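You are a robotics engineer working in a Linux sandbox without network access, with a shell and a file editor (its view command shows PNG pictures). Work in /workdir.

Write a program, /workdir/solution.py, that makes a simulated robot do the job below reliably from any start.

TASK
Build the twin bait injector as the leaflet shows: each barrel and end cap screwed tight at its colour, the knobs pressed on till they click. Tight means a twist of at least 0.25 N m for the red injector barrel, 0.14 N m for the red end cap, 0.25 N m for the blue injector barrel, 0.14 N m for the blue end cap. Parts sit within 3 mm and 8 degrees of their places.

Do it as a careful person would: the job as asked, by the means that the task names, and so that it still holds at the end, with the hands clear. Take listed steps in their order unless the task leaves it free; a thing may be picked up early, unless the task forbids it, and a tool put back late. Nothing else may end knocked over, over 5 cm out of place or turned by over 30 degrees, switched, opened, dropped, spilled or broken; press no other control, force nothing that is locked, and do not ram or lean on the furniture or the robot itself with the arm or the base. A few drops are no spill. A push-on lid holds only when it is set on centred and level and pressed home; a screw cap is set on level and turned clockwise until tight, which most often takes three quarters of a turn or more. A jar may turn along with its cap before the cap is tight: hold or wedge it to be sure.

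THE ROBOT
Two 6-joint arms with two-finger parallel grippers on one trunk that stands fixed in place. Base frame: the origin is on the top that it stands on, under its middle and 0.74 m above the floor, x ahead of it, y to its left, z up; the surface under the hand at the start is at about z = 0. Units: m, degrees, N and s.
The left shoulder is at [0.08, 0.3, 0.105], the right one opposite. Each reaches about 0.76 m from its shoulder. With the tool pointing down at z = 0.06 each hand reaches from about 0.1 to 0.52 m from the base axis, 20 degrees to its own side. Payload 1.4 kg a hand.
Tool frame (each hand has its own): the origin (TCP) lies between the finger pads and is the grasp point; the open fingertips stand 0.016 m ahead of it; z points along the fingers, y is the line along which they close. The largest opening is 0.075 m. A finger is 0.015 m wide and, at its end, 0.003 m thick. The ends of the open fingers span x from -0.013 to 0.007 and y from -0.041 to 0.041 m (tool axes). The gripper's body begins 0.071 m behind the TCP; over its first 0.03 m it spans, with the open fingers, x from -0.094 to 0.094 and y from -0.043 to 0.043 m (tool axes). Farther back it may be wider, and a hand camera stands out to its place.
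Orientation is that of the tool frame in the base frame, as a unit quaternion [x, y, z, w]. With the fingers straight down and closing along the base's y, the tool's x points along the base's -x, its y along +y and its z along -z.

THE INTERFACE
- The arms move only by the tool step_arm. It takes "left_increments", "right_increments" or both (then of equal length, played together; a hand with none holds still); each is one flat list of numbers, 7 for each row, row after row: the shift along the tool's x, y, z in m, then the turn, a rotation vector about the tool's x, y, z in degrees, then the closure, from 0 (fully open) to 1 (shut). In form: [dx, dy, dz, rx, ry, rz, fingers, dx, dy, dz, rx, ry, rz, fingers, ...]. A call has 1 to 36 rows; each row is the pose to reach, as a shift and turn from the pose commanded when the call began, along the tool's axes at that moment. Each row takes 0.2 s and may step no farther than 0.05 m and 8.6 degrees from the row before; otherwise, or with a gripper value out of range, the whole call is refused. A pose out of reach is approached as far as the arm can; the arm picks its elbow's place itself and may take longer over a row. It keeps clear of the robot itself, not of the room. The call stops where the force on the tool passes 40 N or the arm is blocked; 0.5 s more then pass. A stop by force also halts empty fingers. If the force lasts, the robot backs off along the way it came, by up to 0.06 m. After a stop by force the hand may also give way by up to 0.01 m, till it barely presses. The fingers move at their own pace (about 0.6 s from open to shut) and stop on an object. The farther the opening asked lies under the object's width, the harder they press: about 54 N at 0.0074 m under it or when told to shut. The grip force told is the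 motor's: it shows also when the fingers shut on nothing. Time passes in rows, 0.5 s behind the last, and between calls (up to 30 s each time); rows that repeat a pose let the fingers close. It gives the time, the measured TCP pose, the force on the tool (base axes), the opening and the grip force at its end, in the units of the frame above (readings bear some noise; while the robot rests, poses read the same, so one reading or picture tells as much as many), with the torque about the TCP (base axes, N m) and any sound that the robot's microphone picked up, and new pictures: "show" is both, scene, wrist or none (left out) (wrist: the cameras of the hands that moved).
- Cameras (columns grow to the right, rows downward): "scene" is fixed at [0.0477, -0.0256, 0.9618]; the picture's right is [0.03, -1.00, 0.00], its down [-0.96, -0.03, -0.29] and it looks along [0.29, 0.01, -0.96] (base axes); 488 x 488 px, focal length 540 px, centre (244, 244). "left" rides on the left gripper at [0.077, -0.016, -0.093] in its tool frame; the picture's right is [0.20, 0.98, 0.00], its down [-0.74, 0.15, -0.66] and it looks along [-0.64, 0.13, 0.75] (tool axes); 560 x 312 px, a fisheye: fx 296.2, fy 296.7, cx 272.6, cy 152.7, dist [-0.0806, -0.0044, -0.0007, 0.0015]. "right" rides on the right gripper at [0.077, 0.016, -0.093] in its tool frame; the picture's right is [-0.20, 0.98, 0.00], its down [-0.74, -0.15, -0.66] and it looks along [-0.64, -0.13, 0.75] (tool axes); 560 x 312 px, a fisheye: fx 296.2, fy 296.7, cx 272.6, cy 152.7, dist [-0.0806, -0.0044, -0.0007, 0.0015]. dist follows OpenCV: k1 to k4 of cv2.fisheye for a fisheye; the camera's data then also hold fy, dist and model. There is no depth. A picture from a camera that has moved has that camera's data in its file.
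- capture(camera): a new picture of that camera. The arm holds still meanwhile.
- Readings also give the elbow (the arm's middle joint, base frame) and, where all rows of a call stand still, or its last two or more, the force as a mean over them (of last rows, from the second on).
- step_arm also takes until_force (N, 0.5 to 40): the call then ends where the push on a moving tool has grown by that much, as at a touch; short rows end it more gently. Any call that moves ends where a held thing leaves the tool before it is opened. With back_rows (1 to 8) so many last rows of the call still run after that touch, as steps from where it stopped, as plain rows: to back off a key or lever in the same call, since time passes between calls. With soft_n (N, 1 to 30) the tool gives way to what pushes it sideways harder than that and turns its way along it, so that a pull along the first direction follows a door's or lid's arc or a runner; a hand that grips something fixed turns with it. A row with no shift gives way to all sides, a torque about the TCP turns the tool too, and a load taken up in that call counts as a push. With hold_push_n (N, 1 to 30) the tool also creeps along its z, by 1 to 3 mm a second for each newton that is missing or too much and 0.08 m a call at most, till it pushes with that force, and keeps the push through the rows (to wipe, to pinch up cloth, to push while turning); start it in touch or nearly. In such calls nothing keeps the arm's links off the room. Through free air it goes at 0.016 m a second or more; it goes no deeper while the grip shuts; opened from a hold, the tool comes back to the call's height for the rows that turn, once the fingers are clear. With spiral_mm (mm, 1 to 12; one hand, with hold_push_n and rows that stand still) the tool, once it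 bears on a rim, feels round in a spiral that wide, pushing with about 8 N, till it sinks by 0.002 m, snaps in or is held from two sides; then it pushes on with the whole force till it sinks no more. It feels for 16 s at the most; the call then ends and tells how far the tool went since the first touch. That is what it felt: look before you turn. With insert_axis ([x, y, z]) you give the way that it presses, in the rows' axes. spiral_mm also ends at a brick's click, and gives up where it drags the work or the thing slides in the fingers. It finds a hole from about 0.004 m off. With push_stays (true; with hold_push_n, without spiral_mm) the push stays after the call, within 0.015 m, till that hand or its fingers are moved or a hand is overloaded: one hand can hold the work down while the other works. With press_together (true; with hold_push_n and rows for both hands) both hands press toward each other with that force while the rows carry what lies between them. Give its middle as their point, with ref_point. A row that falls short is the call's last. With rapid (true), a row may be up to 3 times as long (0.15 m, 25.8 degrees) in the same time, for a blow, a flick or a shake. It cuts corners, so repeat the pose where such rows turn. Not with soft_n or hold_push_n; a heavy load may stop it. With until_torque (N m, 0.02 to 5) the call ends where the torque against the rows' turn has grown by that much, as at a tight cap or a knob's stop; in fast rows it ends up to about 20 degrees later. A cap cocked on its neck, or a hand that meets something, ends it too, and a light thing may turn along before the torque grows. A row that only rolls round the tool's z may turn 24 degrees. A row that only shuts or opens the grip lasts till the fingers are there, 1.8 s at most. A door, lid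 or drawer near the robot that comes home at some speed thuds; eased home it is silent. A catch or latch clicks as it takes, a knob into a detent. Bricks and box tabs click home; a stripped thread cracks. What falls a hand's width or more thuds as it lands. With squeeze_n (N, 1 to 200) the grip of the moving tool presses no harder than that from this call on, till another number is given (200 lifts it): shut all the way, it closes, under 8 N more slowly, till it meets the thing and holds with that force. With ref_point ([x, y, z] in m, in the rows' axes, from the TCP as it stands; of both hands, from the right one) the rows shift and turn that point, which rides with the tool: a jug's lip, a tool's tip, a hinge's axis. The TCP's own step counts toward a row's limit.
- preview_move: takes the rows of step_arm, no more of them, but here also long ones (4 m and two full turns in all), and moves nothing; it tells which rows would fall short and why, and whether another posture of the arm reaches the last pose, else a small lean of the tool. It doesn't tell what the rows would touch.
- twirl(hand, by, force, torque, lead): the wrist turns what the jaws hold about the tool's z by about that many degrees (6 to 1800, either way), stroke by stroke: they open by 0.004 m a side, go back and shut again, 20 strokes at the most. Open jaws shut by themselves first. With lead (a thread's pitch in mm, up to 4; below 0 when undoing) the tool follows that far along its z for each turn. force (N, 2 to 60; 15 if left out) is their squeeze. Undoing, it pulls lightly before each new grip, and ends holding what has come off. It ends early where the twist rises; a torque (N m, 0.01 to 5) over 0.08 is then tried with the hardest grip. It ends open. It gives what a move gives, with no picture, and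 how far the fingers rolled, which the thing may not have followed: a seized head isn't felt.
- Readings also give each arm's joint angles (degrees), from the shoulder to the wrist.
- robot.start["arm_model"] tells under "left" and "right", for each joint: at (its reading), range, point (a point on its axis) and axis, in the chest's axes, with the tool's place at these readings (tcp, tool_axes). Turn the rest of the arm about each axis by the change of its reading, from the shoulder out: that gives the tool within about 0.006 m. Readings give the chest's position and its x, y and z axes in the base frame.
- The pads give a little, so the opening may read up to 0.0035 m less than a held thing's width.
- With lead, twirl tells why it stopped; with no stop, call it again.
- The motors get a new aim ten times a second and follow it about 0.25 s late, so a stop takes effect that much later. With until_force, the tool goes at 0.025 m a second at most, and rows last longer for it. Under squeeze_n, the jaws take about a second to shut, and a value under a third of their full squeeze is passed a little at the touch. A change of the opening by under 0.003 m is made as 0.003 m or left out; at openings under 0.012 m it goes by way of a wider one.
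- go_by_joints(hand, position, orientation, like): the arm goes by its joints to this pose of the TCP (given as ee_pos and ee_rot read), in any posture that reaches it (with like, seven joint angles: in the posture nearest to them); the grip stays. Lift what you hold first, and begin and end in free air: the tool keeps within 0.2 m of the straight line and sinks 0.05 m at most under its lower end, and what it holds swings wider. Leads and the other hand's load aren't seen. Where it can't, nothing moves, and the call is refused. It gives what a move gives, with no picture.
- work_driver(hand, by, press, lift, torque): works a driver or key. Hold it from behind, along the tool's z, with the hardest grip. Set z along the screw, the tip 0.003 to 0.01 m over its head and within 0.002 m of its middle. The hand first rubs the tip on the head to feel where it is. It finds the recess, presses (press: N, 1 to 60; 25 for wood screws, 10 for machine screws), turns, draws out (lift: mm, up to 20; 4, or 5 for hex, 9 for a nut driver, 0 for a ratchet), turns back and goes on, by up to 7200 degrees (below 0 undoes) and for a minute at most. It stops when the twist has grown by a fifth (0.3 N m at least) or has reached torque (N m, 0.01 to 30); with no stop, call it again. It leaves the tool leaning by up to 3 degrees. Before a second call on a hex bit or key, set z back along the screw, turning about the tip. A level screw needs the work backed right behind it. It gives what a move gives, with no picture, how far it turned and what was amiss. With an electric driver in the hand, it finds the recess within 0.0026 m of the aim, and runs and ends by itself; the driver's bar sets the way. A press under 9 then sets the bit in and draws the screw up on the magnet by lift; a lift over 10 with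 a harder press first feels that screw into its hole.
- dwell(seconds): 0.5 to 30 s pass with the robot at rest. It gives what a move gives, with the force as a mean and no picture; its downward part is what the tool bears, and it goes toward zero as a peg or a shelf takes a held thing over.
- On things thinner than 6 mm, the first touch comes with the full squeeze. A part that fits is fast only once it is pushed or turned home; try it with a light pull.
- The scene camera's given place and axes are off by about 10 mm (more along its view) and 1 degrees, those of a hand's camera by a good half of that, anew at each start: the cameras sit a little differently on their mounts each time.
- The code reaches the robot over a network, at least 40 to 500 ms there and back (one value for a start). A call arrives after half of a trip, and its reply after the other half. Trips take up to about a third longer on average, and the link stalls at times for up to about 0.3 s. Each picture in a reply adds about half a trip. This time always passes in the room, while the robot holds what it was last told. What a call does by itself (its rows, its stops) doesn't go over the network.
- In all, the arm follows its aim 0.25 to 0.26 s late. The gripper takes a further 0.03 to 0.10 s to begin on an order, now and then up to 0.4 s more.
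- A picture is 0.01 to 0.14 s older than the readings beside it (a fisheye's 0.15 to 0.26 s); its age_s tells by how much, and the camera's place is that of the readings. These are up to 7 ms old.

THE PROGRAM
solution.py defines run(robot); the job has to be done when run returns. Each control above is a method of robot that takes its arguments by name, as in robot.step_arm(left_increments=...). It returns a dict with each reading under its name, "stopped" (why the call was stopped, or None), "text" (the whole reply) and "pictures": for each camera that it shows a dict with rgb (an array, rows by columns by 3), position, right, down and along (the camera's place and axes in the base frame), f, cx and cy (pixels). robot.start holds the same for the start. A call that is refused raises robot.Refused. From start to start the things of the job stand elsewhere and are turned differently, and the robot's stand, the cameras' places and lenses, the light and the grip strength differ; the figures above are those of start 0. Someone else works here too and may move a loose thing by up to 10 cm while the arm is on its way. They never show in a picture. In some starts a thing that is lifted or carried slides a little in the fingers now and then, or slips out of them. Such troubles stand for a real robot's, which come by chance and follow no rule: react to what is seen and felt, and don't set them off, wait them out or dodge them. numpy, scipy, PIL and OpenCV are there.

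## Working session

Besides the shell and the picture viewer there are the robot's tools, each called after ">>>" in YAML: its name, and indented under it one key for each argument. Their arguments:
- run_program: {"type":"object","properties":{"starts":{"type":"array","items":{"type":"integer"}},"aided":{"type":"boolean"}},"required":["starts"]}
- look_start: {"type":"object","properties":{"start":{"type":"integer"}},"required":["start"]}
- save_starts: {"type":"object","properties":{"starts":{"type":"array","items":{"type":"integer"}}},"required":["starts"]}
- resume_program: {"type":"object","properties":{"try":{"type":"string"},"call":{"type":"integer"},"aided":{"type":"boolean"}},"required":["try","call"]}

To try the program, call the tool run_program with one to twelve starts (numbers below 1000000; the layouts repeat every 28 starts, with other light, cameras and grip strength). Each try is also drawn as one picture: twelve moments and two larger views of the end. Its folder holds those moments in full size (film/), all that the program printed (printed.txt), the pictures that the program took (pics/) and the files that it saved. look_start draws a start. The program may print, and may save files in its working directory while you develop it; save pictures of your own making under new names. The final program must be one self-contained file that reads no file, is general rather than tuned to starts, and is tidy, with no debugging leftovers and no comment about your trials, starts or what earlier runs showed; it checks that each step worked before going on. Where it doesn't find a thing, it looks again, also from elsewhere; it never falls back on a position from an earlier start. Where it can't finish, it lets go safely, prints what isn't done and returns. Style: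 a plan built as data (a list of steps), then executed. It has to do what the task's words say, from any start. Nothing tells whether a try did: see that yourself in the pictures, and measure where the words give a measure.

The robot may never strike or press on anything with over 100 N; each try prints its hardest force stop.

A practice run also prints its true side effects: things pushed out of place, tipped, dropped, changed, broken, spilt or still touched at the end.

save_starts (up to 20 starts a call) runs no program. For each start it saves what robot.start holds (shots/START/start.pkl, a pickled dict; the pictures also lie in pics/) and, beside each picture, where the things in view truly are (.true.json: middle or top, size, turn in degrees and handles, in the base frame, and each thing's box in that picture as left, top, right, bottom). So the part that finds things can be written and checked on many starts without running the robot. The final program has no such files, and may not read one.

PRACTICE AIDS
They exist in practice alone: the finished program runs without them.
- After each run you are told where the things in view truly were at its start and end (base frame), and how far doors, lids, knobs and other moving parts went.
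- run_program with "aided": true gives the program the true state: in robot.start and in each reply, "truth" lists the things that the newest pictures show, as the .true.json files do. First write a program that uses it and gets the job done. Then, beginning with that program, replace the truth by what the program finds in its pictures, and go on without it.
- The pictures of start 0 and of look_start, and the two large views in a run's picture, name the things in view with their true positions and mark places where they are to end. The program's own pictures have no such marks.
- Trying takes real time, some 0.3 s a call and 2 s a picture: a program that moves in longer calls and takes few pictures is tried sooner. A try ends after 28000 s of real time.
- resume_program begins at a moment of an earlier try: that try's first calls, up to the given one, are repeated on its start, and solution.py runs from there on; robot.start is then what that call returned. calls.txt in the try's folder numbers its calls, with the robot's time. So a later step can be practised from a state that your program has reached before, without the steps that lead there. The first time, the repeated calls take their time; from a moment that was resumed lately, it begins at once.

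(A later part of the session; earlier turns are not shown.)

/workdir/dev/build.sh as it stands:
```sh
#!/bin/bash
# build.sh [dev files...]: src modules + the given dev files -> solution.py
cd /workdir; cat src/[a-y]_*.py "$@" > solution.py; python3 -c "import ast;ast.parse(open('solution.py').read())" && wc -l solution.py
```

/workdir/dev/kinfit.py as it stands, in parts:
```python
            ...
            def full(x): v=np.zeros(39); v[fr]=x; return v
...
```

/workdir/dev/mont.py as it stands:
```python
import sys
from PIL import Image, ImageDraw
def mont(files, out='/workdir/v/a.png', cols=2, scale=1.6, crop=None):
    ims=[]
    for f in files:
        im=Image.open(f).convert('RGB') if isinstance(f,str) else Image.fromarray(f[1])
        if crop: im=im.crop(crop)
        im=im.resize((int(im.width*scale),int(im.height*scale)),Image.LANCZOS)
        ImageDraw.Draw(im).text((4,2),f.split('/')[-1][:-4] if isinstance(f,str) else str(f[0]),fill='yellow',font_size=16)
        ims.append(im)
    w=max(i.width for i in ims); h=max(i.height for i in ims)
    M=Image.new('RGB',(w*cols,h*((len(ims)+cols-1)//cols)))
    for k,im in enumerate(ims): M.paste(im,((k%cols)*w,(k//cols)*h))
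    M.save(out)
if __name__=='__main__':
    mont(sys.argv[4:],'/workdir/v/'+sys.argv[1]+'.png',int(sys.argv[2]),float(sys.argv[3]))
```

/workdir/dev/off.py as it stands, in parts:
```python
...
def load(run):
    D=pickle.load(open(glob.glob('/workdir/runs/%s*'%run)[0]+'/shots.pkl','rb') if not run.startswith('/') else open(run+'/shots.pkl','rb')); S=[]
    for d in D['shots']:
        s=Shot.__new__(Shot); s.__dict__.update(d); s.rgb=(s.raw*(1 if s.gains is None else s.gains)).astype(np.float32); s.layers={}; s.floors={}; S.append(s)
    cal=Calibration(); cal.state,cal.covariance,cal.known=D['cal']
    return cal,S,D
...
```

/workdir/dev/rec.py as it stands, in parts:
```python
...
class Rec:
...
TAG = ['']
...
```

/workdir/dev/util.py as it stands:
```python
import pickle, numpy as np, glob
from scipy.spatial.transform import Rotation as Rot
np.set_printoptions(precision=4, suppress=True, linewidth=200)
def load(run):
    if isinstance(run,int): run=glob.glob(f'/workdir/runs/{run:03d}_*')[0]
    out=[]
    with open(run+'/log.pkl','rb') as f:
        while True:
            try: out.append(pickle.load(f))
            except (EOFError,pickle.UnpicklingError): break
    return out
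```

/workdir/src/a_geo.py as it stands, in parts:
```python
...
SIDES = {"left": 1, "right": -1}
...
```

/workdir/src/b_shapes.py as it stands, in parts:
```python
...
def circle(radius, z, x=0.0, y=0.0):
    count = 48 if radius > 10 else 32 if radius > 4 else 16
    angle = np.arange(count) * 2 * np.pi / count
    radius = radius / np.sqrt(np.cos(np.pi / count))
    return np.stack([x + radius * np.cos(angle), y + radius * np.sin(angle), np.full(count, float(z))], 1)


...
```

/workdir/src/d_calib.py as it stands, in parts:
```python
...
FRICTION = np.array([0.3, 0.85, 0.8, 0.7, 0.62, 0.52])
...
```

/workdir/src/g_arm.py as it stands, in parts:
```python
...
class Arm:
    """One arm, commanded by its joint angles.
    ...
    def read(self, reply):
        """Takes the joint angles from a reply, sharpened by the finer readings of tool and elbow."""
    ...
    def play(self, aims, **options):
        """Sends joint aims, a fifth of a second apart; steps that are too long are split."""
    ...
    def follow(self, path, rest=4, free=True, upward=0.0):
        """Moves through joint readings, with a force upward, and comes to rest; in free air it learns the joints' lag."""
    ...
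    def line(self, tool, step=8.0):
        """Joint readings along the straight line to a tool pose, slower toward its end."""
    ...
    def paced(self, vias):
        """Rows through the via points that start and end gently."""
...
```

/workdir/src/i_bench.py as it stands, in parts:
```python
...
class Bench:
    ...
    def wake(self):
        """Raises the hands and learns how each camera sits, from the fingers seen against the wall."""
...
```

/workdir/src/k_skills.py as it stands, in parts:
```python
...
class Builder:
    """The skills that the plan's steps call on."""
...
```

>>> run_program:
  starts: [0,13]
  aided: true

```text
start 0: the program ran to its end; ended at 183 s after 71 calls; force stops 0; side effects: twin nozzle red is still touched; picture: runs/015_start0/film.png
truly, at the start (base frame, m): blending block middle [0.305, 0.053, 0.024], turned -131.0 degrees; nozzle insert middle [0.479, 0.18, 0.01], turned 84.0 degrees; seal ring middle [0.325, 0.31, 0.023], turned -92.0 degrees; plunger rod middle [0.444, 0.229, 0.067], turned -92.0 degrees; barrel brace middle [0.266, 0.274, 0.024], turned -92.0 degrees; nozzle insert middle [0.373, -0.343, 0.01], turned -113.0 degrees; seal ring middle [0.321, -0.278, 0.023], turned -90.0 degrees; plunger rod middle [0.444, -0.202, 0.067], turned -90.0 degrees; link bar middle [0.264, -0.24, 0.024], turned -90.0 degrees; red injector barrel middle [0.562, 0.199, 0.019], turned -35.0 degrees; red end cap middle [0.373, 0.24, 0.02], turned -90.0 degrees; push knob middle [0.405, 0.179, 0.012], turned 174.0 degrees; blue injector barrel middle [0.444, -0.278, 0.055], turned -90.0 degrees; blue end cap middle [0.382, -0.278, 0.02], turned -90.0 degrees; push knob middle [0.31, -0.14, 0.011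], turned -26.0 degrees; injector parts board middle [0.358, 0.271, 0.012], turned -92.0 degrees
truly, at the end (base frame, m): blending block middle [0.209, -0.004, 0.024], turned -90.0 degrees; nozzle insert middle [0.478, 0.176, 0.045], turned 87.0 degrees; plunger rod middle [0.444, 0.229, 0.067], turned -92.0 degrees; barrel brace middle [0.266, 0.274, 0.024], turned -92.0 degrees; nozzle insert middle [0.373, -0.343, 0.01], turned -113.0 degrees; seal ring middle [0.321, -0.278, 0.023], turned -90.0 degrees; plunger rod middle [0.444, -0.202, 0.067], turned -90.0 degrees; link bar middle [0.264, -0.24, 0.024], turned -90.0 degrees; red injector barrel middle [0.562, 0.199, 0.019], turned -35.0 degrees; red end cap middle [0.373, 0.24, 0.02], turned -90.0 degrees; push knob middle [0.405, 0.179, 0.012], turned 174.0 degrees; blue injector barrel middle [0.444, -0.278, 0.055], turned -90.0 degrees; blue end cap middle [0.382, -0.278, 0.02], turned -90.0 degrees; push knob middle [0.31, -0.14, 0.011], turned -26.0 degrees; injector parts board middle [0.358, 0.271, 0.012], turned -92.0 degrees; injector parts board middle [0.356, -0.24, 0.012], turned -90.0 degrees

start 13: the program ran to its end; ended at 266 s after 113 calls; force stops 0; side effects: twin nozzle blue is still touched; picture: runs/015_start13/film.png
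truly, at the start (base frame, m): blending block middle [0.286, -0.114, 0.024], turned 160.0 degrees; nozzle insert middle [0.365, -0.02, 0.008], turned -180.0 degrees; seal ring middle [0.344, 0.163, 0.023], turned -104.0 degrees; plunger rod middle [0.445, 0.059, 0.067], turned -104.0 degrees; barrel brace middle [0.279, 0.14, 0.024], turned -104.0 degrees; nozzle insert middle [0.41, -0.492, 0.01], turned -115.0 degrees; seal ring middle [0.304, -0.424, 0.023], turned -90.0 degrees; plunger rod middle [0.427, -0.348, 0.067], turned -90.0 degrees; link bar middle [0.247, -0.386, 0.024], turned -90.0 degrees; red injector barrel middle [0.463, 0.133, 0.055], turned -104.0 degrees; red end cap middle [0.415, 0.208, 0.008], turned -79.0 degrees; push knob middle [0.314, -0.006, 0.012], turned -12.0 degrees; blue injector barrel middle [0.427, -0.424, 0.055], turned -90.0 degrees; blue end cap middle [0.365, -0.424, 0.02], turned -90.0 degrees; push knob middle [0.4, -0.272, 0.011], turned -4.0 degrees; blue t-shirt middle [0.354, 0.387, 0.03], its own corners (two of the hem, then the upper outer ends) [[0.388, 0.5, 0.003], [0.296, 0.392, 0.002], [0.311, 0.378, 0.014], [0.429, 0.426, 0.001]], the middle of its top edge [0.325, 0.324, 0.005], 19% lying open
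truly, at the end (base frame, m): blending block middle [0.192, -0.044, 0.024], turned -107.0 degrees; nozzle insert middle [0.203, -0.012, 0.048], turned 125.0 degrees; seal ring middle [0.344, 0.163, 0.023], turned -104.0 degrees; plunger rod middle [0.445, 0.059, 0.067], turned -104.0 degrees; barrel brace middle [0.279, 0.14, 0.024], turned -104.0 degrees; nozzle insert middle [0.408, -0.491, 0.036], turned -116.0 degrees; seal ring middle [0.304, -0.424, 0.023], turned -90.0 degrees; plunger rod middle [0.427, -0.348, 0.067], turned -90.0 degrees; link bar middle [0.247, -0.386, 0.024], turned -90.0 degrees; red injector barrel middle [0.463, 0.133, 0.055], turned -104.0 degrees; red end cap middle [0.415, 0.208, 0.008], turned -79.0 degrees; push knob middle [0.314, -0.006, 0.012], turned -12.0 degrees; blue injector barrel middle [0.427, -0.424, 0.055], turned -90.0 degrees; blue end cap middle [0.365, -0.424, 0.02], turned -90.0 degrees; push knob middle [0.4, -0.272, 0.011], turned -4.0 degrees; injector parts board middle [0.339, -0.386, 0.012], turned -90.0 degrees
```

```bash
cd /workdir && cut -c1-200 runs/015_start13/log.txt; tail -25 runs/015_start0/log.txt | cut -c1-200
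```

```text
  50    96   17 red barrel 0.74 (array([455.09, 127.8 ,  53.84]), np.float64(0.40707765705178744))
  50    96   17 red cap 0.85 (array([407.51, 203.74,   7.49]), np.float64(1.8367000072776054))
  50    96   17 ring at red 0.8 (array([334.92, 159.9 ,  23.65]), np.float64(1.0311578168028483))
  50    96   17 rod at red 0.86 (array([434.32,  55.06,  67.92]), np.float64(0.1145949453255063))
  50    96   17 blue barrel 0.64 (array([ 411.17, -429.99,   54.1 ]), np.float64(0.42265065440643945))
  50    96   17 blue cap 0.71 (array([ 348.53, -429.35,   19.75]), np.float64(1.0460806198196504))
  50    96   17 ring at blue 0.78 (array([ 287.14, -428.03,   23.58]), np.float64(0.451132894507547))
  50    96   17 rod at blue 0.82 (array([ 411.85, -353.56,   67.24]), np.float64(0.10877894785650685))
  50    96   17 brace 0.91 (array([270.01, 137.56,  24.43]), np.float64(0.17355609489461565))
  50    96   17 link 0.9 (array([ 230.72, -389.47,   24.18]), np.float64(0.9131354911609465))
  50    96   17 insert at red 0.57 (array([353.73, -23.07,   8.41]), np.float64(66.98561908894787))
  50    96   17 knob at red 0.91 (array([302.91,  -8.13,  12.5 ]), np.float64(89.10994904606176))
  50    96   17 insert at blue 0.52 (array([ 392.77, -499.83,    8.63]), np.float64(10.992069941485324))
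  50    96   17 knob at blue 0.78 (array([ 385.16, -276.58,   10.79]), np.float64(179.5216553044278))
  50    96   17 CHECKPOINT 50 surveyed
  50    96   17 block right [ 273.42 -115.91  159.04] [ 180.  -45. -108.] 45.0
  52   115   17   look {'block': 0.67, 'left board': 1.0, 'right board': 1.0} [ 273.08 -116.19  159.07]
  53   119   17   settle [-3.82  1.9   3.77] [ 0.22  1.06  1.15 -1.34 -0.58 -0.47]
  54   121   17   settle [-3.5   1.6   2.99] [-0.16  1.12  1.18 -1.45 -1.81 -0.13]
  55   123   17   settle [-3.64  2.18  2.22] [ 0.18  1.09  1.04 -1.21 -1.77 -0.39]
  58   135   17   set down [ 5.09  0.6  -2.63 -0.02  1.13 -0.11]
  61   139   17   look {'block': 0.88, 'left board': 1.0} [ 180.12  -45.11 -108.16]
  61   139   17 CHECKPOINT 61 block
  63   143   18   look {'left board': 1.0} [ 180.08  -45.12 -108.14]
  65   148   18   look {'block': 0.94} [ 179.83  -45.04 -108.11]
  65   148   18 inspect insert at red 2 0.67 0.33 [353.61 -33.07   4.53] 69.91 89.31
  65   148   19 plan insert at red left -5.95 False [178.  182.    0.5] [ -6.96   0.    21.65   0.   145.     0.  ]
  68   158   19   look {'block': 0.86} [ 179.94  -45.   -108.07]
  68   158   19 take insert at red 0.78 [ 0.26 -0.05  0.13] [-0.07 -0.46 -0.34]
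  70   164   19   settle [-0.7   0.73  1.04] [ 0.03  1.23  0.55 -0.64 -0.69 -0.36]
  71   166   19   settle [-0.11  0.91  0.34] [-0.03  1.19 -1.01  0.   -0.08  0.66]
  72   168   19   gripped 16.8 17.8 [ 0.16  0.   -0.91  0.   -0.06  0.  ]
  76   176   19   look {'left board': 1.0} [ 180.07  -45.2  -108.09]
  76   176   19   held 0.81 [ 0.35  0.26 -1.02 -0.05 -0.31  0.01]
  82   190   20   look {'block': 0.9} [ 180.01  -45.27 -108.08]
  84   196   20   look {} [ 180.01  -45.27 -108.08]
  84   196   20 inspect insert at red 2 0.77 0.46 [176.64 184.66   0.09] 1.69 59.88
  84   196   21 plan insert at red left 1.89 True [190.64 -12.71  40.  ] [  0.5   0.   25.    0.  180.    0. ]
  86   205   21   look {'block': 0.89} [ 179.87  -45.39 -108.07]
  86   205   21 take insert at red 0.78 [-0.  0.  0.] [ 0.36  0.35 -0.25]
  88   210   21   settle [-0.45 -0.16  0.25] [-0.04  0.64  0.71 -0.48 -0.02  0.43]
  89   212   21   gripped 16.8 17.8 [ 0.37  0.   -0.25  0.   -0.05  0.  ]
  93   219   21   look {'block': 0.81, 'left board': 1.0} [ 179.77  -45.87 -108.12]
  93   219   21   held 0.14 [-1.12  0.17 -0.83 -0.03  2.33  0.  ]
  93   219   21   held 0.59 [-4.22 -0.16 -5.15 -0.03  8.23  0.  ]
  93   219   21   over [-4.7   0.77 16.61 -0.3   7.79  0.13]
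  94   223   21   settle [-1.24  3.94 -1.49] [-0.07 -1.59  1.1  -1.71 -0.49  0.4 ]
  95   225   21   settle [-1.66  4.29 -2.15] [ 0.03 -1.35  0.55 -1.38  0.46  0.01]
  96   227   21   settle [-0.8   3.59 -1.01] [-0.1  -1.26 -1.04 -1.47 -0.49 -0.02]
  97   230   21   entered 6.06 [-5.16  0.62  6.06  0.04  0.88  0.09] [-1.1, 0.2, 1.6]
  98   232   21   lowered 4.14 [-2.3  -0.42  4.14 -0.03  0.22  0.07] [1.1, 0.5, 4.3]
 101   236   21   look {'block': 0.84, 'left board': 1.0} [ 179.75  -46.45 -108.19]
 101   236   21 check insert at red True 0.73 [-0.55 -0.27  0.84 -2.68  2.12  0.04]
 101   236   21 CHECKPOINT 101 insert at red
 104   244   22   look {} [ 179.75  -46.45 -108.19]
 106   248   22   look {} [ 179.75  -46.45 -108.19]
 106   248   22 inspect insert at blue 2 0.77 0.51 [ 391.44 -499.83    0.43] 2.08 72.23
 106   248   22 plan insert at blue right 1.88 True [169.06 -78.99  40.  ] [  0.5   0.   25.    0.  180.    0. ]
 108   254   23   look {} [ 179.75  -46.45 -108.19]
 108   254   23 take insert at blue 0.74 [0. 0. 0.] [ 1.19  0.76 -0.01]
 110   259   23   settle [-1.42 -0.88  0.24] [-0.13  1.4   0.38 -0.22  0.08 -0.12]
 111   261   23   settle [-1.8   0.54 -1.36] [ 0.25  1.19 -1.1   0.42  0.02 -0.59]
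 112   263   23   gripped 16.8 17.8 [ 1.67  0.    1.37  0.   -0.4   0.  ]
 113   265   23 Traceback (most recent call last):
  File "solution.py", line 1968, in run
    B.fit(n); checkpoint(B, n)
    ~~~~~^^^
  File "solution.py", line 1909, in fit
    self.let_go(transfer.arm, self.insert(transfer.arm, transfer.sink))
                              ~~~~~~~~~~~^^^^^^^^^^^^^^^^^^^^^^^^^^^^^
  File "solution.py", line 1864, in insert
    pose, opening = self.carry(arm, station)
                    ~~~~~~~~~~^^^^^^^^^^^^^^
  File "solution.py", line 1837, in carry
    raise NoWay(f"the {arm.held.name} cannot be set down with this grip")
<run_path>.NoWay: the insert at blue cannot be set down with this grip

  60   153   18   look {'block': 0.71} [207.66  -0.34 -89.83]
  60   153   18 CHECKPOINT 60 block
  62   158   18   look {} [207.66  -0.34 -89.83]
  64   164   18   look {'left board': 1.0} [207.57  -0.37 -89.82]
  64   164   19 inspect insert at red 2 0.73 0.43 [476.76 186.23  -0.64] 1.95 173.46
  64   164   19 plan insert at red left 1.57 True [207.47  33.88  40.  ] [  0.5   0.   25.    0.  180.    0. ]
  66   170   19   look {} [207.57  -0.37 -89.82]
  66   170   19 take insert at red 0.85 [ 0.  0. -0.] [-1.15 -0.38  0.04]
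  68   176   19   settle [-0.25 -1.84 -0.77] [ 0.19 -1.1   1.11 -0.88 -0.17  0.03]
  69   178   19   settle [-4.39 -1.22 -4.12] [ 0.35 -1.13  0.4  -0.16 -0.37  0.04]
  70   181   19   gripped 17.2 17.8 [ 2.87  0.    4.2   0.   -0.87  0.  ]
  71   183   19 Traceback (most recent call last):
  File "solution.py", line 1968, in run
    B.fit(n); checkpoint(B, n)
    ~~~~~^^^
  File "solution.py", line 1909, in fit
    self.let_go(transfer.arm, self.insert(transfer.arm, transfer.sink))
                              ~~~~~~~~~~~^^^^^^^^^^^^^^^^^^^^^^^^^^^^^
  File "solution.py", line 1864, in insert
    pose, opening = self.carry(arm, station)
                    ~~~~~~~~~~^^^^^^^^^^^^^^
  File "solution.py", line 1837, in carry
    raise NoWay(f"the {arm.held.name} cannot be set down with this grip")
<run_path>.NoWay: the insert at red cannot be set down with this grip
```

```bash
cd /workdir && cat dev/e7.py; cat dev/exp_base.py; ls runs
```

```text
exec(open('/workdir/dev/e5.py').read().split('def run')[0])
def moveq(a, q, hold=5):
    n = 1
    while True:
        Q = a.aim + (q - a.aim) * np.linspace(0, 1, n + 1)[:, None]; T = forward(a.side, Q); d = untwist(inv(T[:-1]) @ T[1:])
        if norm(d[:, :3]).max() < 40 and norm(d[:, 3:]).max() < 8: break
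        n += 1
    a.play(list(Q[1:]) + [q] * hold)
GP = np.array([[x, y, z] for x, z in [(0, 16), (-94, -60), (15, -60), (105, -94), (-90, -200), (0, -200)] for y in (-45, 45)])
def run(robot):
    import pickle
    rng = np.random.default_rng(1); out = []; arms = {n: A(robot, n) for n in SIDES}
    def cap(a, tag):
        o = robot.capture(camera=a.name); out.append(dict(name=a.name, tag=tag, picture=o['pictures'][a.name], aim=a.aim.copy(), opening=75., truth=o['truth']))
    for a in arms.values():
        q = a.aim.copy(); q[1:4] = [0, 85, 60]; moveq(a, q, 0); a.sync(np.array([20 * a.side, 0, 85, 60, 0, 0.])); moveq(a, a.aim); cap(a, 'park')
    tr = robot.start['truth']; blk = np.array([t for t in tr if 'block' in t['name']][0]['centre']) * 1000
    for a in arms.values():
        k = a.side
        for phi, q2, q3, a5, a6 in [(35, 5, 88, 35, 90), (8, 5, 88, 35, 90), (-20, 5, 88, 35, 90), (-45, 10, 83, 35, 90), (-45, -10, 100, 0, 0), (-15, -10, 100, 0, 0), (15, -10, 100, 0, 0)]:
            moveq(a, np.array([phi * k, q2, q3, 85, -a5 * k, a6 * k])); cap(a, 'survey')
        rod = np.array([t for t in tr if 'rod' in t['name'] and t['centre'][1] * k > 0][0]['centre']) * 1000
        ring = np.array([t for t in tr if 'ring' in t['name'] and t['centre'][1] * k > 0][0]['centre']) * 1000
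        V = []
        for c, cnt, tag in [(blk, 8, 'block'), ((rod + ring) / 2 * [1, 1, .5], 14, 'board')]:
            W = []
            while len(W) < cnt:
                R = twist(np.r_[0, 0, 0, rng.normal(0, 30, 2), 0]) @ rz(rng.uniform(-170, 170)) @ DOWN
                ray = (R @ MOUNTS[a.name])[:3, :3] @ unit(np.array([rng.uniform(-.2, .2), rng.uniform(-.3, -.1), 1]))
                if ray[2] > -.45: continue
                T = shift(*(c + rng.normal(0, 25, 3) * [1, 1, 0] - ray * rng.uniform(150, 260) - (R @ MOUNTS[a.name])[:3, 3])) @ R
                q = inverse(k, T); G = apply(T, GP)
                if joint_room(q) < 4 or G[:, 2].min() < 145 or G[:, 0].max() > 480 or G[:, 0].min() < 130 or (G[:, 1] * k).min() < -200: continue
                W.append((q, tag))
            V += W
        while V:
            q, tag = V.pop(int(np.argmin([np.abs(v[0] - a.aim).max() for v in V])))
            if apply(forward(k, a.aim + (q - a.aim) * np.linspace(0, 1, 12)[:, None]), GP)[..., 2].min() < 143:
                m = (q + a.aim) / 2; m[1:4] = [0, 80, 65]; moveq(a, m, 0)
            moveq(a, q); cap(a, tag)
            if tag == 'block' and k == 1 and not any(o['tag'] == 'lash' for o in out):
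                q0 = a.q.copy()
                for f in (0, .7, 0, -.7, 0, 1.5, 0, -.7, -2.5, 0, .7):
                    moveq(a, q0 + f * FRICTION if abs(f) > 1 else a.q + f * FRICTION); cap(a, 'lash')
        m = a.aim.copy(); m[1:4] = [0, 80, 65]; moveq(a, m, 0); moveq(a, np.array([20 * a.side, 0, 85, 60, 0, 0.]))
    pickle.dump((out, tr), open('shots.pkl', 'wb'))
import numpy as np, time, os
from scipy.spatial.transform import Rotation as Rot
np.set_printoptions(precision=4, suppress=True, linewidth=200)
DOWN = np.diag([-1., 1., -1.])
def rz(a): return Rot.from_euler('z', a, degrees=True).as_matrix()
def ry(a): return Rot.from_euler('y', a, degrees=True).as_matrix()
def rx(a): return Rot.from_euler('x', a, degrees=True).as_matrix()
class Ex:
    def __init__(s, robot):
        s.r = robot; s.last = robot.start; s.g = {'left': 0., 'right': 0.}
    def pose(s, h):
        return np.array(s.last[h + '_ee_pos']), Rot.from_quat(s.last[h + '_ee_rot']).as_matrix()
    def rel(s, h, dp, dr=(0, 0, 0), g=None, step=0.03, ang=7., hold=0, **kw):
        dp = np.array(dp, float); dr = np.array(dr, float)
        if g is not None: s.g[h] = g
        n = max(1, int(np.ceil(max(np.linalg.norm(dp) / step, np.linalg.norm(dr) / ang))))
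        rows = [list(dp * k / n) + list(dr * k / n) + [s.g[h]] for k in range(1, n + 1)]
        rows += [rows[-1]] * hold
        s.last = s.r.step_arm(**{h + '_increments': [float(v) for r in rows for v in r]}, **kw)
        if s.last['stopped']: print('STOP', s.last['stopped'])
        return s.last
    def go(s, h, p, R, **kw):
        p0, R0 = s.pose(h)
        return s.rel(h, R0.T @ (np.array(p) - p0), Rot.from_matrix(R0.T @ R).as_rotvec(degrees=True), **kw)
    def cap(s, h):
        return s.r.capture(camera=h)
    def thing(s, name, side=None):
        L = [t for t in s.r.start['truth'] if t['name'] == name and (side is None or (t['centre'][1] > 0) == (side == 'left'))]
        return L[0]
003_start24
004_start0
005_start24
006_start11
006_start16
006_start24
007_start0
008_start24
008_start5
009_start5
010_start5
011_start5
012_start12
012_start2
012_start5
013_start0
013_start13
013_start24
013_start3
014_start0
014_start24
014_start3
015_start0
015_start13
```

```bash
cd /workdir && cat dev/e6.py | head -60; ls runs/009_start5 runs/010_start5 runs/011_start5; cat dev/noise.py
```

```text
np.set_printoptions(precision=2, suppress=True, linewidth=200)
FRICTION = np.array([0.3, 0.85, 0.8, 0.7, 0.62, 0.52])
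class A:
    def __init__(s, robot, name):
        s.r, s.name, s.side = robot, name, SIDES[name]; s.read(robot.start); s.aim = s.q.copy(); s.bias = np.zeros(6); s.log = []
    def read(s, o):
        n = s.name; a = o[n + '_joint angles']; k = s.side
        q = np.array([-k * a[0], a[1], a[3], a[4], k * (a[5] - 90), k * a[6]])
        T = frame(Rotation.from_quat(o[n + '_ee_rot']).as_matrix(), np.array(o[n + '_ee_pos']) * 1000)
        F = chain(k, q + np.vstack([np.zeros(6), np.eye(6) * .01]))
        r = np.hstack([untwist(inv(T) @ F[-1]) / [.12, .12, .12, .06, .06, .06], (F[2][:, :3, 3] - np.array(o[n + '_elbow']) * 1000) / .15])
        J = (r[1:] - r[0]) / .01
        s.q = q - np.linalg.solve(J @ J.T + np.eye(6) / .05 ** 2, J @ r[0]); s.t = o['time']
    def play(s, aims):
        v = untwist(inv(forward(s.side, s.aim)) @ forward(s.side, np.array(aims))); v[:, :3] /= 1000
        q0, t0, a0 = s.q, s.t, s.aim
        s.read(s.r.step_arm(**{s.name + '_increments': np.c_[v, np.zeros(len(v))].ravel().tolist()})); s.aim = np.array(aims[-1])
        s.log.append((q0, t0, a0, np.array(aims), s.q, s.t))
    def sync(s, q):
        T = forward(s.side, q)
        s.read(s.r.go_by_joints(hand=s.name, position=(T[:3, 3] / 1000).tolist(), orientation=Rotation.from_matrix(T[:3, :3]).as_quat().tolist())); s.aim = np.array(q, float)
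    def go(s, q, n=6):
        s.play([s.aim + (q - s.aim) * (k + 1) / n for k in range(n)] + [q])
def run(robot):
    import pickle
    rng = np.random.default_rng(1); out = {}; f = open('out.txt', 'w')
    for name in ['left']:
        a = A(robot, name); k = a.side
        a.go(np.array([0, 10, 70, 75, 0, 0.]), 8); a.sync(np.array([-20 * k, 10, 80, 70, 0, 0.]))
        q0 = np.array([-30 * k, 15, 80, 72, 10 * k, 40 * k]); a.go(q0, 12)
        def report(tag, E):
            E = np.array(E); P = forward(k, q0 + E)[:, :3, 3] - forward(k, q0)[:3, 3]
            print(tag, E.mean(0), E.std(0), P.std(0), file=f, flush=True)
        sg = np.array([1, 1, -1, 1, 1, 1.]); F = FRICTION * sg
        for back, n, hold in [(0.7, 3, 1), (0.7, 3, 6), (1.5, 4, 6), (0.7, 10, 3)]:
            E = []
            for i in range(9):
                goal = q0 + rng.normal(0, .3, 6)
                a.play([goal] + [goal - back * sg - F] * 3 + [goal + F - back * sg * (1 - j / n) for j in range(n + 1)] + [goal + F] * hold); E.append(a.q - goal)
            report((back, n, hold), E)
        # step response
        for d in (1.0, -1.0, 0.4, 0.4, -2):
            q = a.q.copy(); a.play([q + d * sg + np.sign(d) * F]); t = a.t
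            print('step', d, (a.q - q) * sg - d, file=f)
            for i in range(4):
                a.read(robot.dwell(seconds=.5 * 2 ** i)); print('   %.1f' % (a.t - t), (a.q - q) * sg - d, file=f, flush=True)
        # integral servo
        for gain in (0.5, 0.9):
          for i in range(4):
            goal = q0 + rng.normal(0, 1, 6); aim = goal + np.sign(goal - a.q) * FRICTION; L = []
            a.play([(a.aim + aim) / 2, aim, aim, aim])
            for j in range(7):
                L.append(norm((forward(k, a.q) - forward(k, goal))[:2, 3]))
                e = goal - a.q; aim = a.aim + gain * e
                wrong = (np.abs(e) > .08) & ((aim - a.q) * np.sign(e) < .8 * FRICTION)
                aim = np.where(wrong, a.q + np.sign(e) * .8 * FRICTION + gain * e, aim)
                a.play([aim] * 2)
            print('servo', gain, np.array(L), a.q - goal, file=f, flush=True)
        a.go(np.array([0, 10, 70, 75, 0, 0.]), 12)
runs/009_start5:
calls.txt
film
film.png
out.txt
pics
printed.txt
solution.py

runs/010_start5:
calls.txt
film
film.png
out.txt
pics
printed.txt
solution.py

runs/011_start5:
calls.txt
film
film.png
out.txt
pics
printed.txt
solution.py
import sys; sys.path.insert(0,'/workdir/dev')
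from util import load,glob
exec(open('/workdir/src/a_geo.py').read())
for run in sorted(glob.glob('/workdir/runs/006_*'))[:2]:
    L=load(run); D={'left':[],'right':[]}; last=None
    for n,kw,o in L:
        if n=='step_arm': last=o
        if n=='capture':
            h=kw['camera']; c=o['pictures'][h]; s=SIDES[h]
            T=frame(Rotation.from_quat(last[h+'_ee_rot']).as_matrix(),np.array(last[h+'_ee_pos'])*1000)
            C=frame(np.array([c['right'],c['down'],c['along']]).T,np.array(c['position'])*1000)
            a=last[h+'_joint angles']
            D[h].append((T,C,np.array([-s*a[0],a[1],a[3],a[4],s*(a[5]-90),s*a[6]]),np.array(last[h+'_elbow'])*1000))
    print(c['position'],c['right'],c.keys())
    for h in D:
        s=SIDES[h]; T,C,a,el=map(np.array,zip(*D[h])); M=inv(T)@C; M0=twist(np.mean(untwist(inv(M[0])@M),0)); M0=M[0]@M0
        print(h,M0[:3].round(4).tolist())
        Tc=C@inv(M0); qc=inverse(s,Tc); q=inverse(s,T)
        print(' tool',untwist(inv(Tc)@T).std(0).round(3),'q ik',(q-qc).std(0).round(3),'q read',(a-qc).mean(0).round(3),(a-qc).std(0).round(3),'elbow',(el-chain(s,qc)[2][:,:3,3]).mean(0).round(2),(el-chain(s,qc)[2][:,:3,3]).std(0).round(2))
```

```bash
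cd /workdir && sed -i 's/BLOCK_GRIPS = .*/BLOCK_GRIPS = np.array([shift(17, 0, 28) @ DOWN, shift(-17, 0, 28) @ DOWN @ rz(180)])/' src/k_skills.py && cat >> dev/rec.py <<'E'
MOVES = []
_play = Arm.play
def _pl(self, aims, **o):
    q0, a0, t0 = self.q.copy(), self.aim.copy(), REC.t; _play(self, aims, **o)
    MOVES.append(dict(name=self.name, q0=q0, a0=a0, t0=t0, aims=np.array(aims), q=self.q.copy(), t=REC.t, n=REC.n, tag=TAG[0], F=np.array(self.reply[self.name + '_force'] + self.reply[self.name + '_ft_torque'])))
Arm.play = _pl
def save_moves(): pickle.dump(MOVES, open('moves.pkl', 'wb'))
E
cat > dev/e10.py <<'E'
def run(robot):
    global REC
    REC = Rec(robot); B = Builder(REC); b = B.bench; rng = np.random.default_rng(0)
    b.wake()
    for a, q0 in ((b.arms['left'], np.array([-40, 12, 95, 55, 5, 30.])), (b.arms['right'], np.array([-10, 35, 70, 45, -5, -30.]))):
        a.follow(a.paced([a.q, q0])); TAG[0] = 'stairs'; a.play([a.q.copy()] * 2)
        for sg, n in ((1, 40), (-1, 60), (1, 30)):
            for i in range(n): a.play([a.aim + sg * 0.055])
        TAG[0] = 'random'
        for i in range(70):
            d = rng.normal(0, 1, 6) * rng.choice([.2, .6, 1.5]) + .2 * (q0 - a.q); n = rng.choice([1, 3, 6]); start = a.q.copy()
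            a.play([start + np.sign(d) * FRICTION + d * (k + 1) / n for k in range(n)] + [start + np.sign(d) * FRICTION + d] * rng.choice([0, 2, 4]))
            if i % 2: TAG[0] = 'after'; a.play([a.aim] * 6); TAG[0] = 'random'
    save_moves()
E
dev/build.sh dev/rec.py dev/e10.py
```

```text
1980 solution.py
```

>>> run_program:
  starts: [0,13]
  aided: true

```text
start 0: the program ran to its end; ended at 760 s after 482 calls; force stops 0; side effects: none; picture: runs/016_start0/film.png
truly, at the start (base frame, m): blending block middle [0.305, 0.053, 0.024], turned -131.0 degrees; nozzle insert middle [0.479, 0.18, 0.01], turned 84.0 degrees; seal ring middle [0.325, 0.31, 0.023], turned -92.0 degrees; plunger rod middle [0.444, 0.229, 0.067], turned -92.0 degrees; barrel brace middle [0.266, 0.274, 0.024], turned -92.0 degrees; nozzle insert middle [0.373, -0.343, 0.01], turned -113.0 degrees; seal ring middle [0.321, -0.278, 0.023], turned -90.0 degrees; plunger rod middle [0.444, -0.202, 0.067], turned -90.0 degrees; link bar middle [0.264, -0.24, 0.024], turned -90.0 degrees; red injector barrel middle [0.562, 0.199, 0.019], turned -35.0 degrees; red end cap middle [0.373, 0.24, 0.02], turned -90.0 degrees; push knob middle [0.405, 0.179, 0.012], turned 174.0 degrees; blue injector barrel middle [0.444, -0.278, 0.055], turned -90.0 degrees; blue end cap middle [0.382, -0.278, 0.02], turned -90.0 degrees; push knob middle [0.31, -0.14, 0.011], turned -26.0 degrees; injector parts board middle [0.358, 0.271, 0.012], turned -92.0 degrees
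truly, at the end (base frame, m): blending block middle [0.305, 0.053, 0.024], turned -131.0 degrees; nozzle insert middle [0.479, 0.18, 0.01], turned 84.0 degrees; plunger rod middle [0.444, 0.229, 0.067], turned -92.0 degrees; barrel brace middle [0.266, 0.274, 0.024], turned -92.0 degrees; nozzle insert middle [0.373, -0.343, 0.01], turned -113.0 degrees; seal ring middle [0.321, -0.278, 0.023], turned -90.0 degrees; plunger rod middle [0.444, -0.202, 0.067], turned -90.0 degrees; link bar middle [0.264, -0.24, 0.024], turned -90.0 degrees; red injector barrel middle [0.562, 0.199, 0.019], turned -35.0 degrees; blue injector barrel middle [0.444, -0.278, 0.055], turned -90.0 degrees; blue end cap middle [0.382, -0.278, 0.02], turned -90.0 degrees; push knob middle [0.31, -0.14, 0.011], turned -26.0 degrees; injector parts board middle [0.358, 0.271, 0.012], turned -92.0 degrees; injector parts board middle [0.356, -0.24, 0.012], turned -90.0 degrees; leaflet middle [0.622, -0.101, 0.133], turned -90.0 degrees

start 13: the program crashed; ended at 334 s after 246 calls; force stops 1, the hardest at 40 N; side effects: none; picture: runs/016_start13/film.png
truly, at the start (base frame, m): blending block middle [0.286, -0.114, 0.024], turned 160.0 degrees; nozzle insert middle [0.365, -0.02, 0.008], turned -180.0 degrees; seal ring middle [0.344, 0.163, 0.023], turned -104.0 degrees; plunger rod middle [0.445, 0.059, 0.067], turned -104.0 degrees; barrel brace middle [0.279, 0.14, 0.024], turned -104.0 degrees; nozzle insert middle [0.41, -0.492, 0.01], turned -115.0 degrees; seal ring middle [0.304, -0.424, 0.023], turned -90.0 degrees; plunger rod middle [0.427, -0.348, 0.067], turned -90.0 degrees; link bar middle [0.247, -0.386, 0.024], turned -90.0 degrees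; red injector barrel middle [0.463, 0.133, 0.055], turned -104.0 degrees; red end cap middle [0.415, 0.208, 0.008], turned -79.0 degrees; push knob middle [0.314, -0.006, 0.012], turned -12.0 degrees; blue injector barrel middle [0.427, -0.424, 0.055], turned -90.0 degrees; blue end cap middle [0.365, -0.424, 0.02], turned -90.0 degrees; push knob middle [0.4, -0.272, 0.011], turned -4.0 degrees; blue t-shirt middle [0.354, 0.387, 0.03], its own corners (two of the hem, then the upper outer ends) [[0.388, 0.5, 0.003], [0.296, 0.392, 0.002], [0.311, 0.378, 0.014], [0.429, 0.426, 0.001]], the middle of its top edge [0.325, 0.324, 0.005], 19% lying open
truly, at the end (base frame, m): blending block middle [0.286, -0.114, 0.024], turned 160.0 degrees; nozzle insert middle [0.365, -0.02, 0.008], turned -180.0 degrees; barrel brace middle [0.279, 0.14, 0.024], turned -104.0 degrees; nozzle insert middle [0.41, -0.492, 0.01], turned -115.0 degrees; seal ring middle [0.304, -0.424, 0.023], turned -90.0 degrees; plunger rod middle [0.427, -0.348, 0.067], turned -90.0 degrees; link bar middle [0.247, -0.386, 0.024], turned -90.0 degrees; red injector barrel middle [0.463, 0.133, 0.055], turned -104.0 degrees; red end cap middle [0.415, 0.208, 0.008], turned -79.0 degrees; push knob middle [0.314, -0.006, 0.012], turned -12.0 degrees; blue injector barrel middle [0.427, -0.424, 0.055], turned -90.0 degrees; blue end cap middle [0.365, -0.424, 0.02], turned -90.0 degrees; push knob middle [0.4, -0.272, 0.011], turned -4.0 degrees; injector parts board middle [0.369, 0.118, 0.012], turned -104.0 degrees; leaflet middle [0.61, -0.23, 0.133], turned -89.0 degrees; injector parts board middle [0.339, -0.386, 0.012], turned -90.0 degrees
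Traceback (most recent call last):
  File "solution.py", line 1972, in run
    a.follow(a.paced([a.q, q0])); TAG[0] = 'stairs'; a.play([a.q.copy()] * 2)
    ~~~~~~~~^^^^^^^^^^^^^^^^^^^^
  File "solution.py", line 989, in follow
    self.play(aims + aims[-1:] * rest)
    ~~~~~~~~~^^^^^^^^^^^^^^^^^^^^^^^^^
  File "solution.py", line 1963, in _pl
    q0, a0, t0 = self.q.copy(), self.aim.copy(), REC.t; _play(self, aims, **o)
                                                        ~~~~~^^^^^^^^^^^^^^^^^
  File "solution.py", line 953, in play
    raise Failure(f"the {self.name} arm was stopped: {self.reply['stopped']}")
<run_path>.Failure: the right arm was stopped: stopped in row 8 (right hand): the force on the tool passed its limit at 40 N (the readings are from after the stop); the commanded pose is now the measured one
```

```bash
cd /workdir && cat > dev/plot.py <<'E'
import numpy as np, cv2
def plots(panels,cols=3,W=520,H=300,out='/workdir/v/a.png'):
    M=np.full((H*((len(panels)+cols-1)//cols),W*cols,3),255,np.uint8); C=[(200,0,0),(0,0,220),(0,150,0),(0,140,220),(160,0,160),(0,0,0)]
    for k,(title,series,*opt) in enumerate(panels):
        ox,oy=k%cols*W,k//cols*H; X=np.concatenate([np.ravel(s[0]) for s in series]); Y=np.concatenate([np.ravel(s[1]) for s in series])
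        x0,x1,y0,y1=opt[0] if opt else (X.min(),X.max(),Y.min(),Y.max()); P=lambda x,y:(int(ox+45+(x-x0)/(x1-x0+1e-9)*(W-55)),int(oy+H-22-(y-y0)/(y1-y0+1e-9)*(H-42)))
        for lo,hi,ax in((x0,x1,0),(y0,y1,1)):
            st=10**np.floor(np.log10((hi-lo)/3+1e-9)); st*=5 if (hi-lo)/st>20 else 2 if (hi-lo)/st>9 else 1
            for v in np.arange(np.ceil(lo/st)*st,hi,st):
                a,b=(P(v,y0),P(v,y1)) if ax==0 else (P(x0,v),P(x1,v)); cv2.line(M,a,b,(225,225,225)); cv2.putText(M,'%g'%round(v,4),(a[0]-10,a[1]+14) if ax==0 else (a[0]-40,a[1]+4),0,.38,(0,0,0))
        cv2.putText(M,title,(ox+50,oy+14),0,.5,(0,0,0))
        for i,(x,y,*m) in enumerate(series):
            pts=[P(np.clip(a,x0,x1),np.clip(b,y0,y1)) for a,b in zip(x,y)]
            for p in pts: cv2.circle(M,p,2,C[i%6],-1)
            if m: cv2.polylines(M,[np.array(pts)],False,C[i%6],1,cv2.LINE_AA)
    cv2.imwrite(out,M)
E
cat > /tmp/a.py <<'E'
exec(open('/workdir/dev/off.py').read())
from plot import plots
M=pickle.load(open('/workdir/runs/016_start0/moves.pkl','rb')); P=[]
for j in range(6):
    S=[]
    for n in SIDES:
        L=[m for m in M if m['name']==n and m['tag']=='stairs']; A=np.array([m['aims'][-1][j] for m in L]); Q=np.array([m['q'][j] for m in L]); S.append((A-Q[0],Q-Q[0],1))
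    P.append(('q%d vs aim'%(j+1),S))
for j in range(6):
    S=[]
    for n in SIDES:
        L=[(m,m2) for m,m2 in zip(M,M[1:]) if m['name']==n and m2['tag']=='after']; S.append(([m['aims'][-1][j]-m['q0'][j] for m,m2 in L],[m2['aims'][-1][j]-m2['q'][j] for m,m2 in L]))
        S.append(([m['aims'][-1][j]-m['q0'][j] for m,m2 in L],[m['aims'][-1][j]-m['q'][j] for m,m2 in L]))
    P.append(('final lag q%d vs aim-q0'%(j+1),S,(-3,3,-1.5,1.5)))
plots(P)
E
python3 /tmp/a.py
```

```text
(no output)
```

View /workdir/v/a.png

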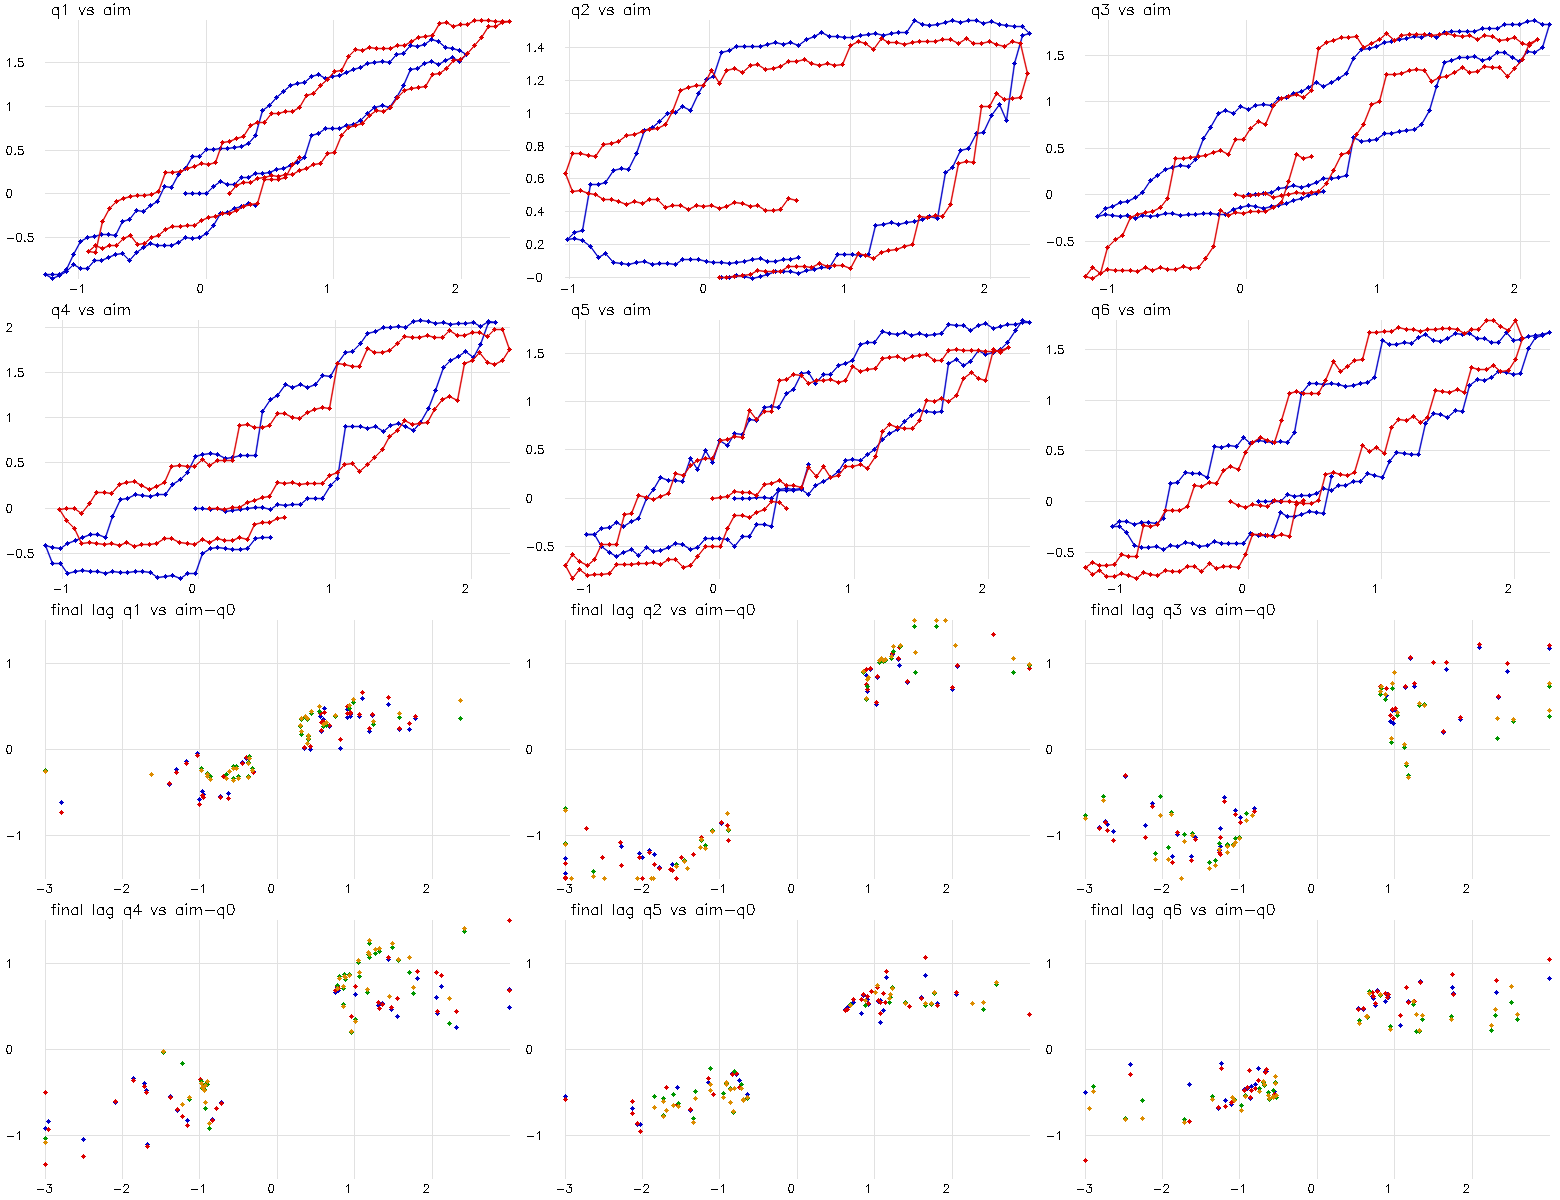

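```bash
cd /workdir && cat > /tmp/a.py <<'E'
exec(open('/workdir/dev/off.py').read())
from plot import plots
M=pickle.load(open('/workdir/runs/016_start0/moves.pkl','rb')); P=[]
for n in SIDES:
  for j in range(6):
    L=[m for m in M if m['name']==n and m['tag']=='stairs']; A=np.array([m['aims'][-1][j] for m in L]); Q=np.array([m['q'][j] for m in L])
    R=[m for m in M if m['name']==n and m['tag']=='random']; mv=[m for m in R if abs(m['q'][j]-m['q0'][j])>.12]; st=[m for m in R if abs(m['q'][j]-m['q0'][j])<=.12]
    f=lambda L:([m['q'][j] for m in L],[m['aims'][-1][j]-m['q'][j] for m in L])
    P.append((n+' lag%d vs q'%(j+1),[(Q,A-Q,1),f([m for m in mv if m['q'][j]>m['q0'][j]]),f([m for m in mv if m['q'][j]<m['q0'][j]]),f(st)]))
plots(P)
E
python3 /tmp/a.py
```

```text
(no output)
```

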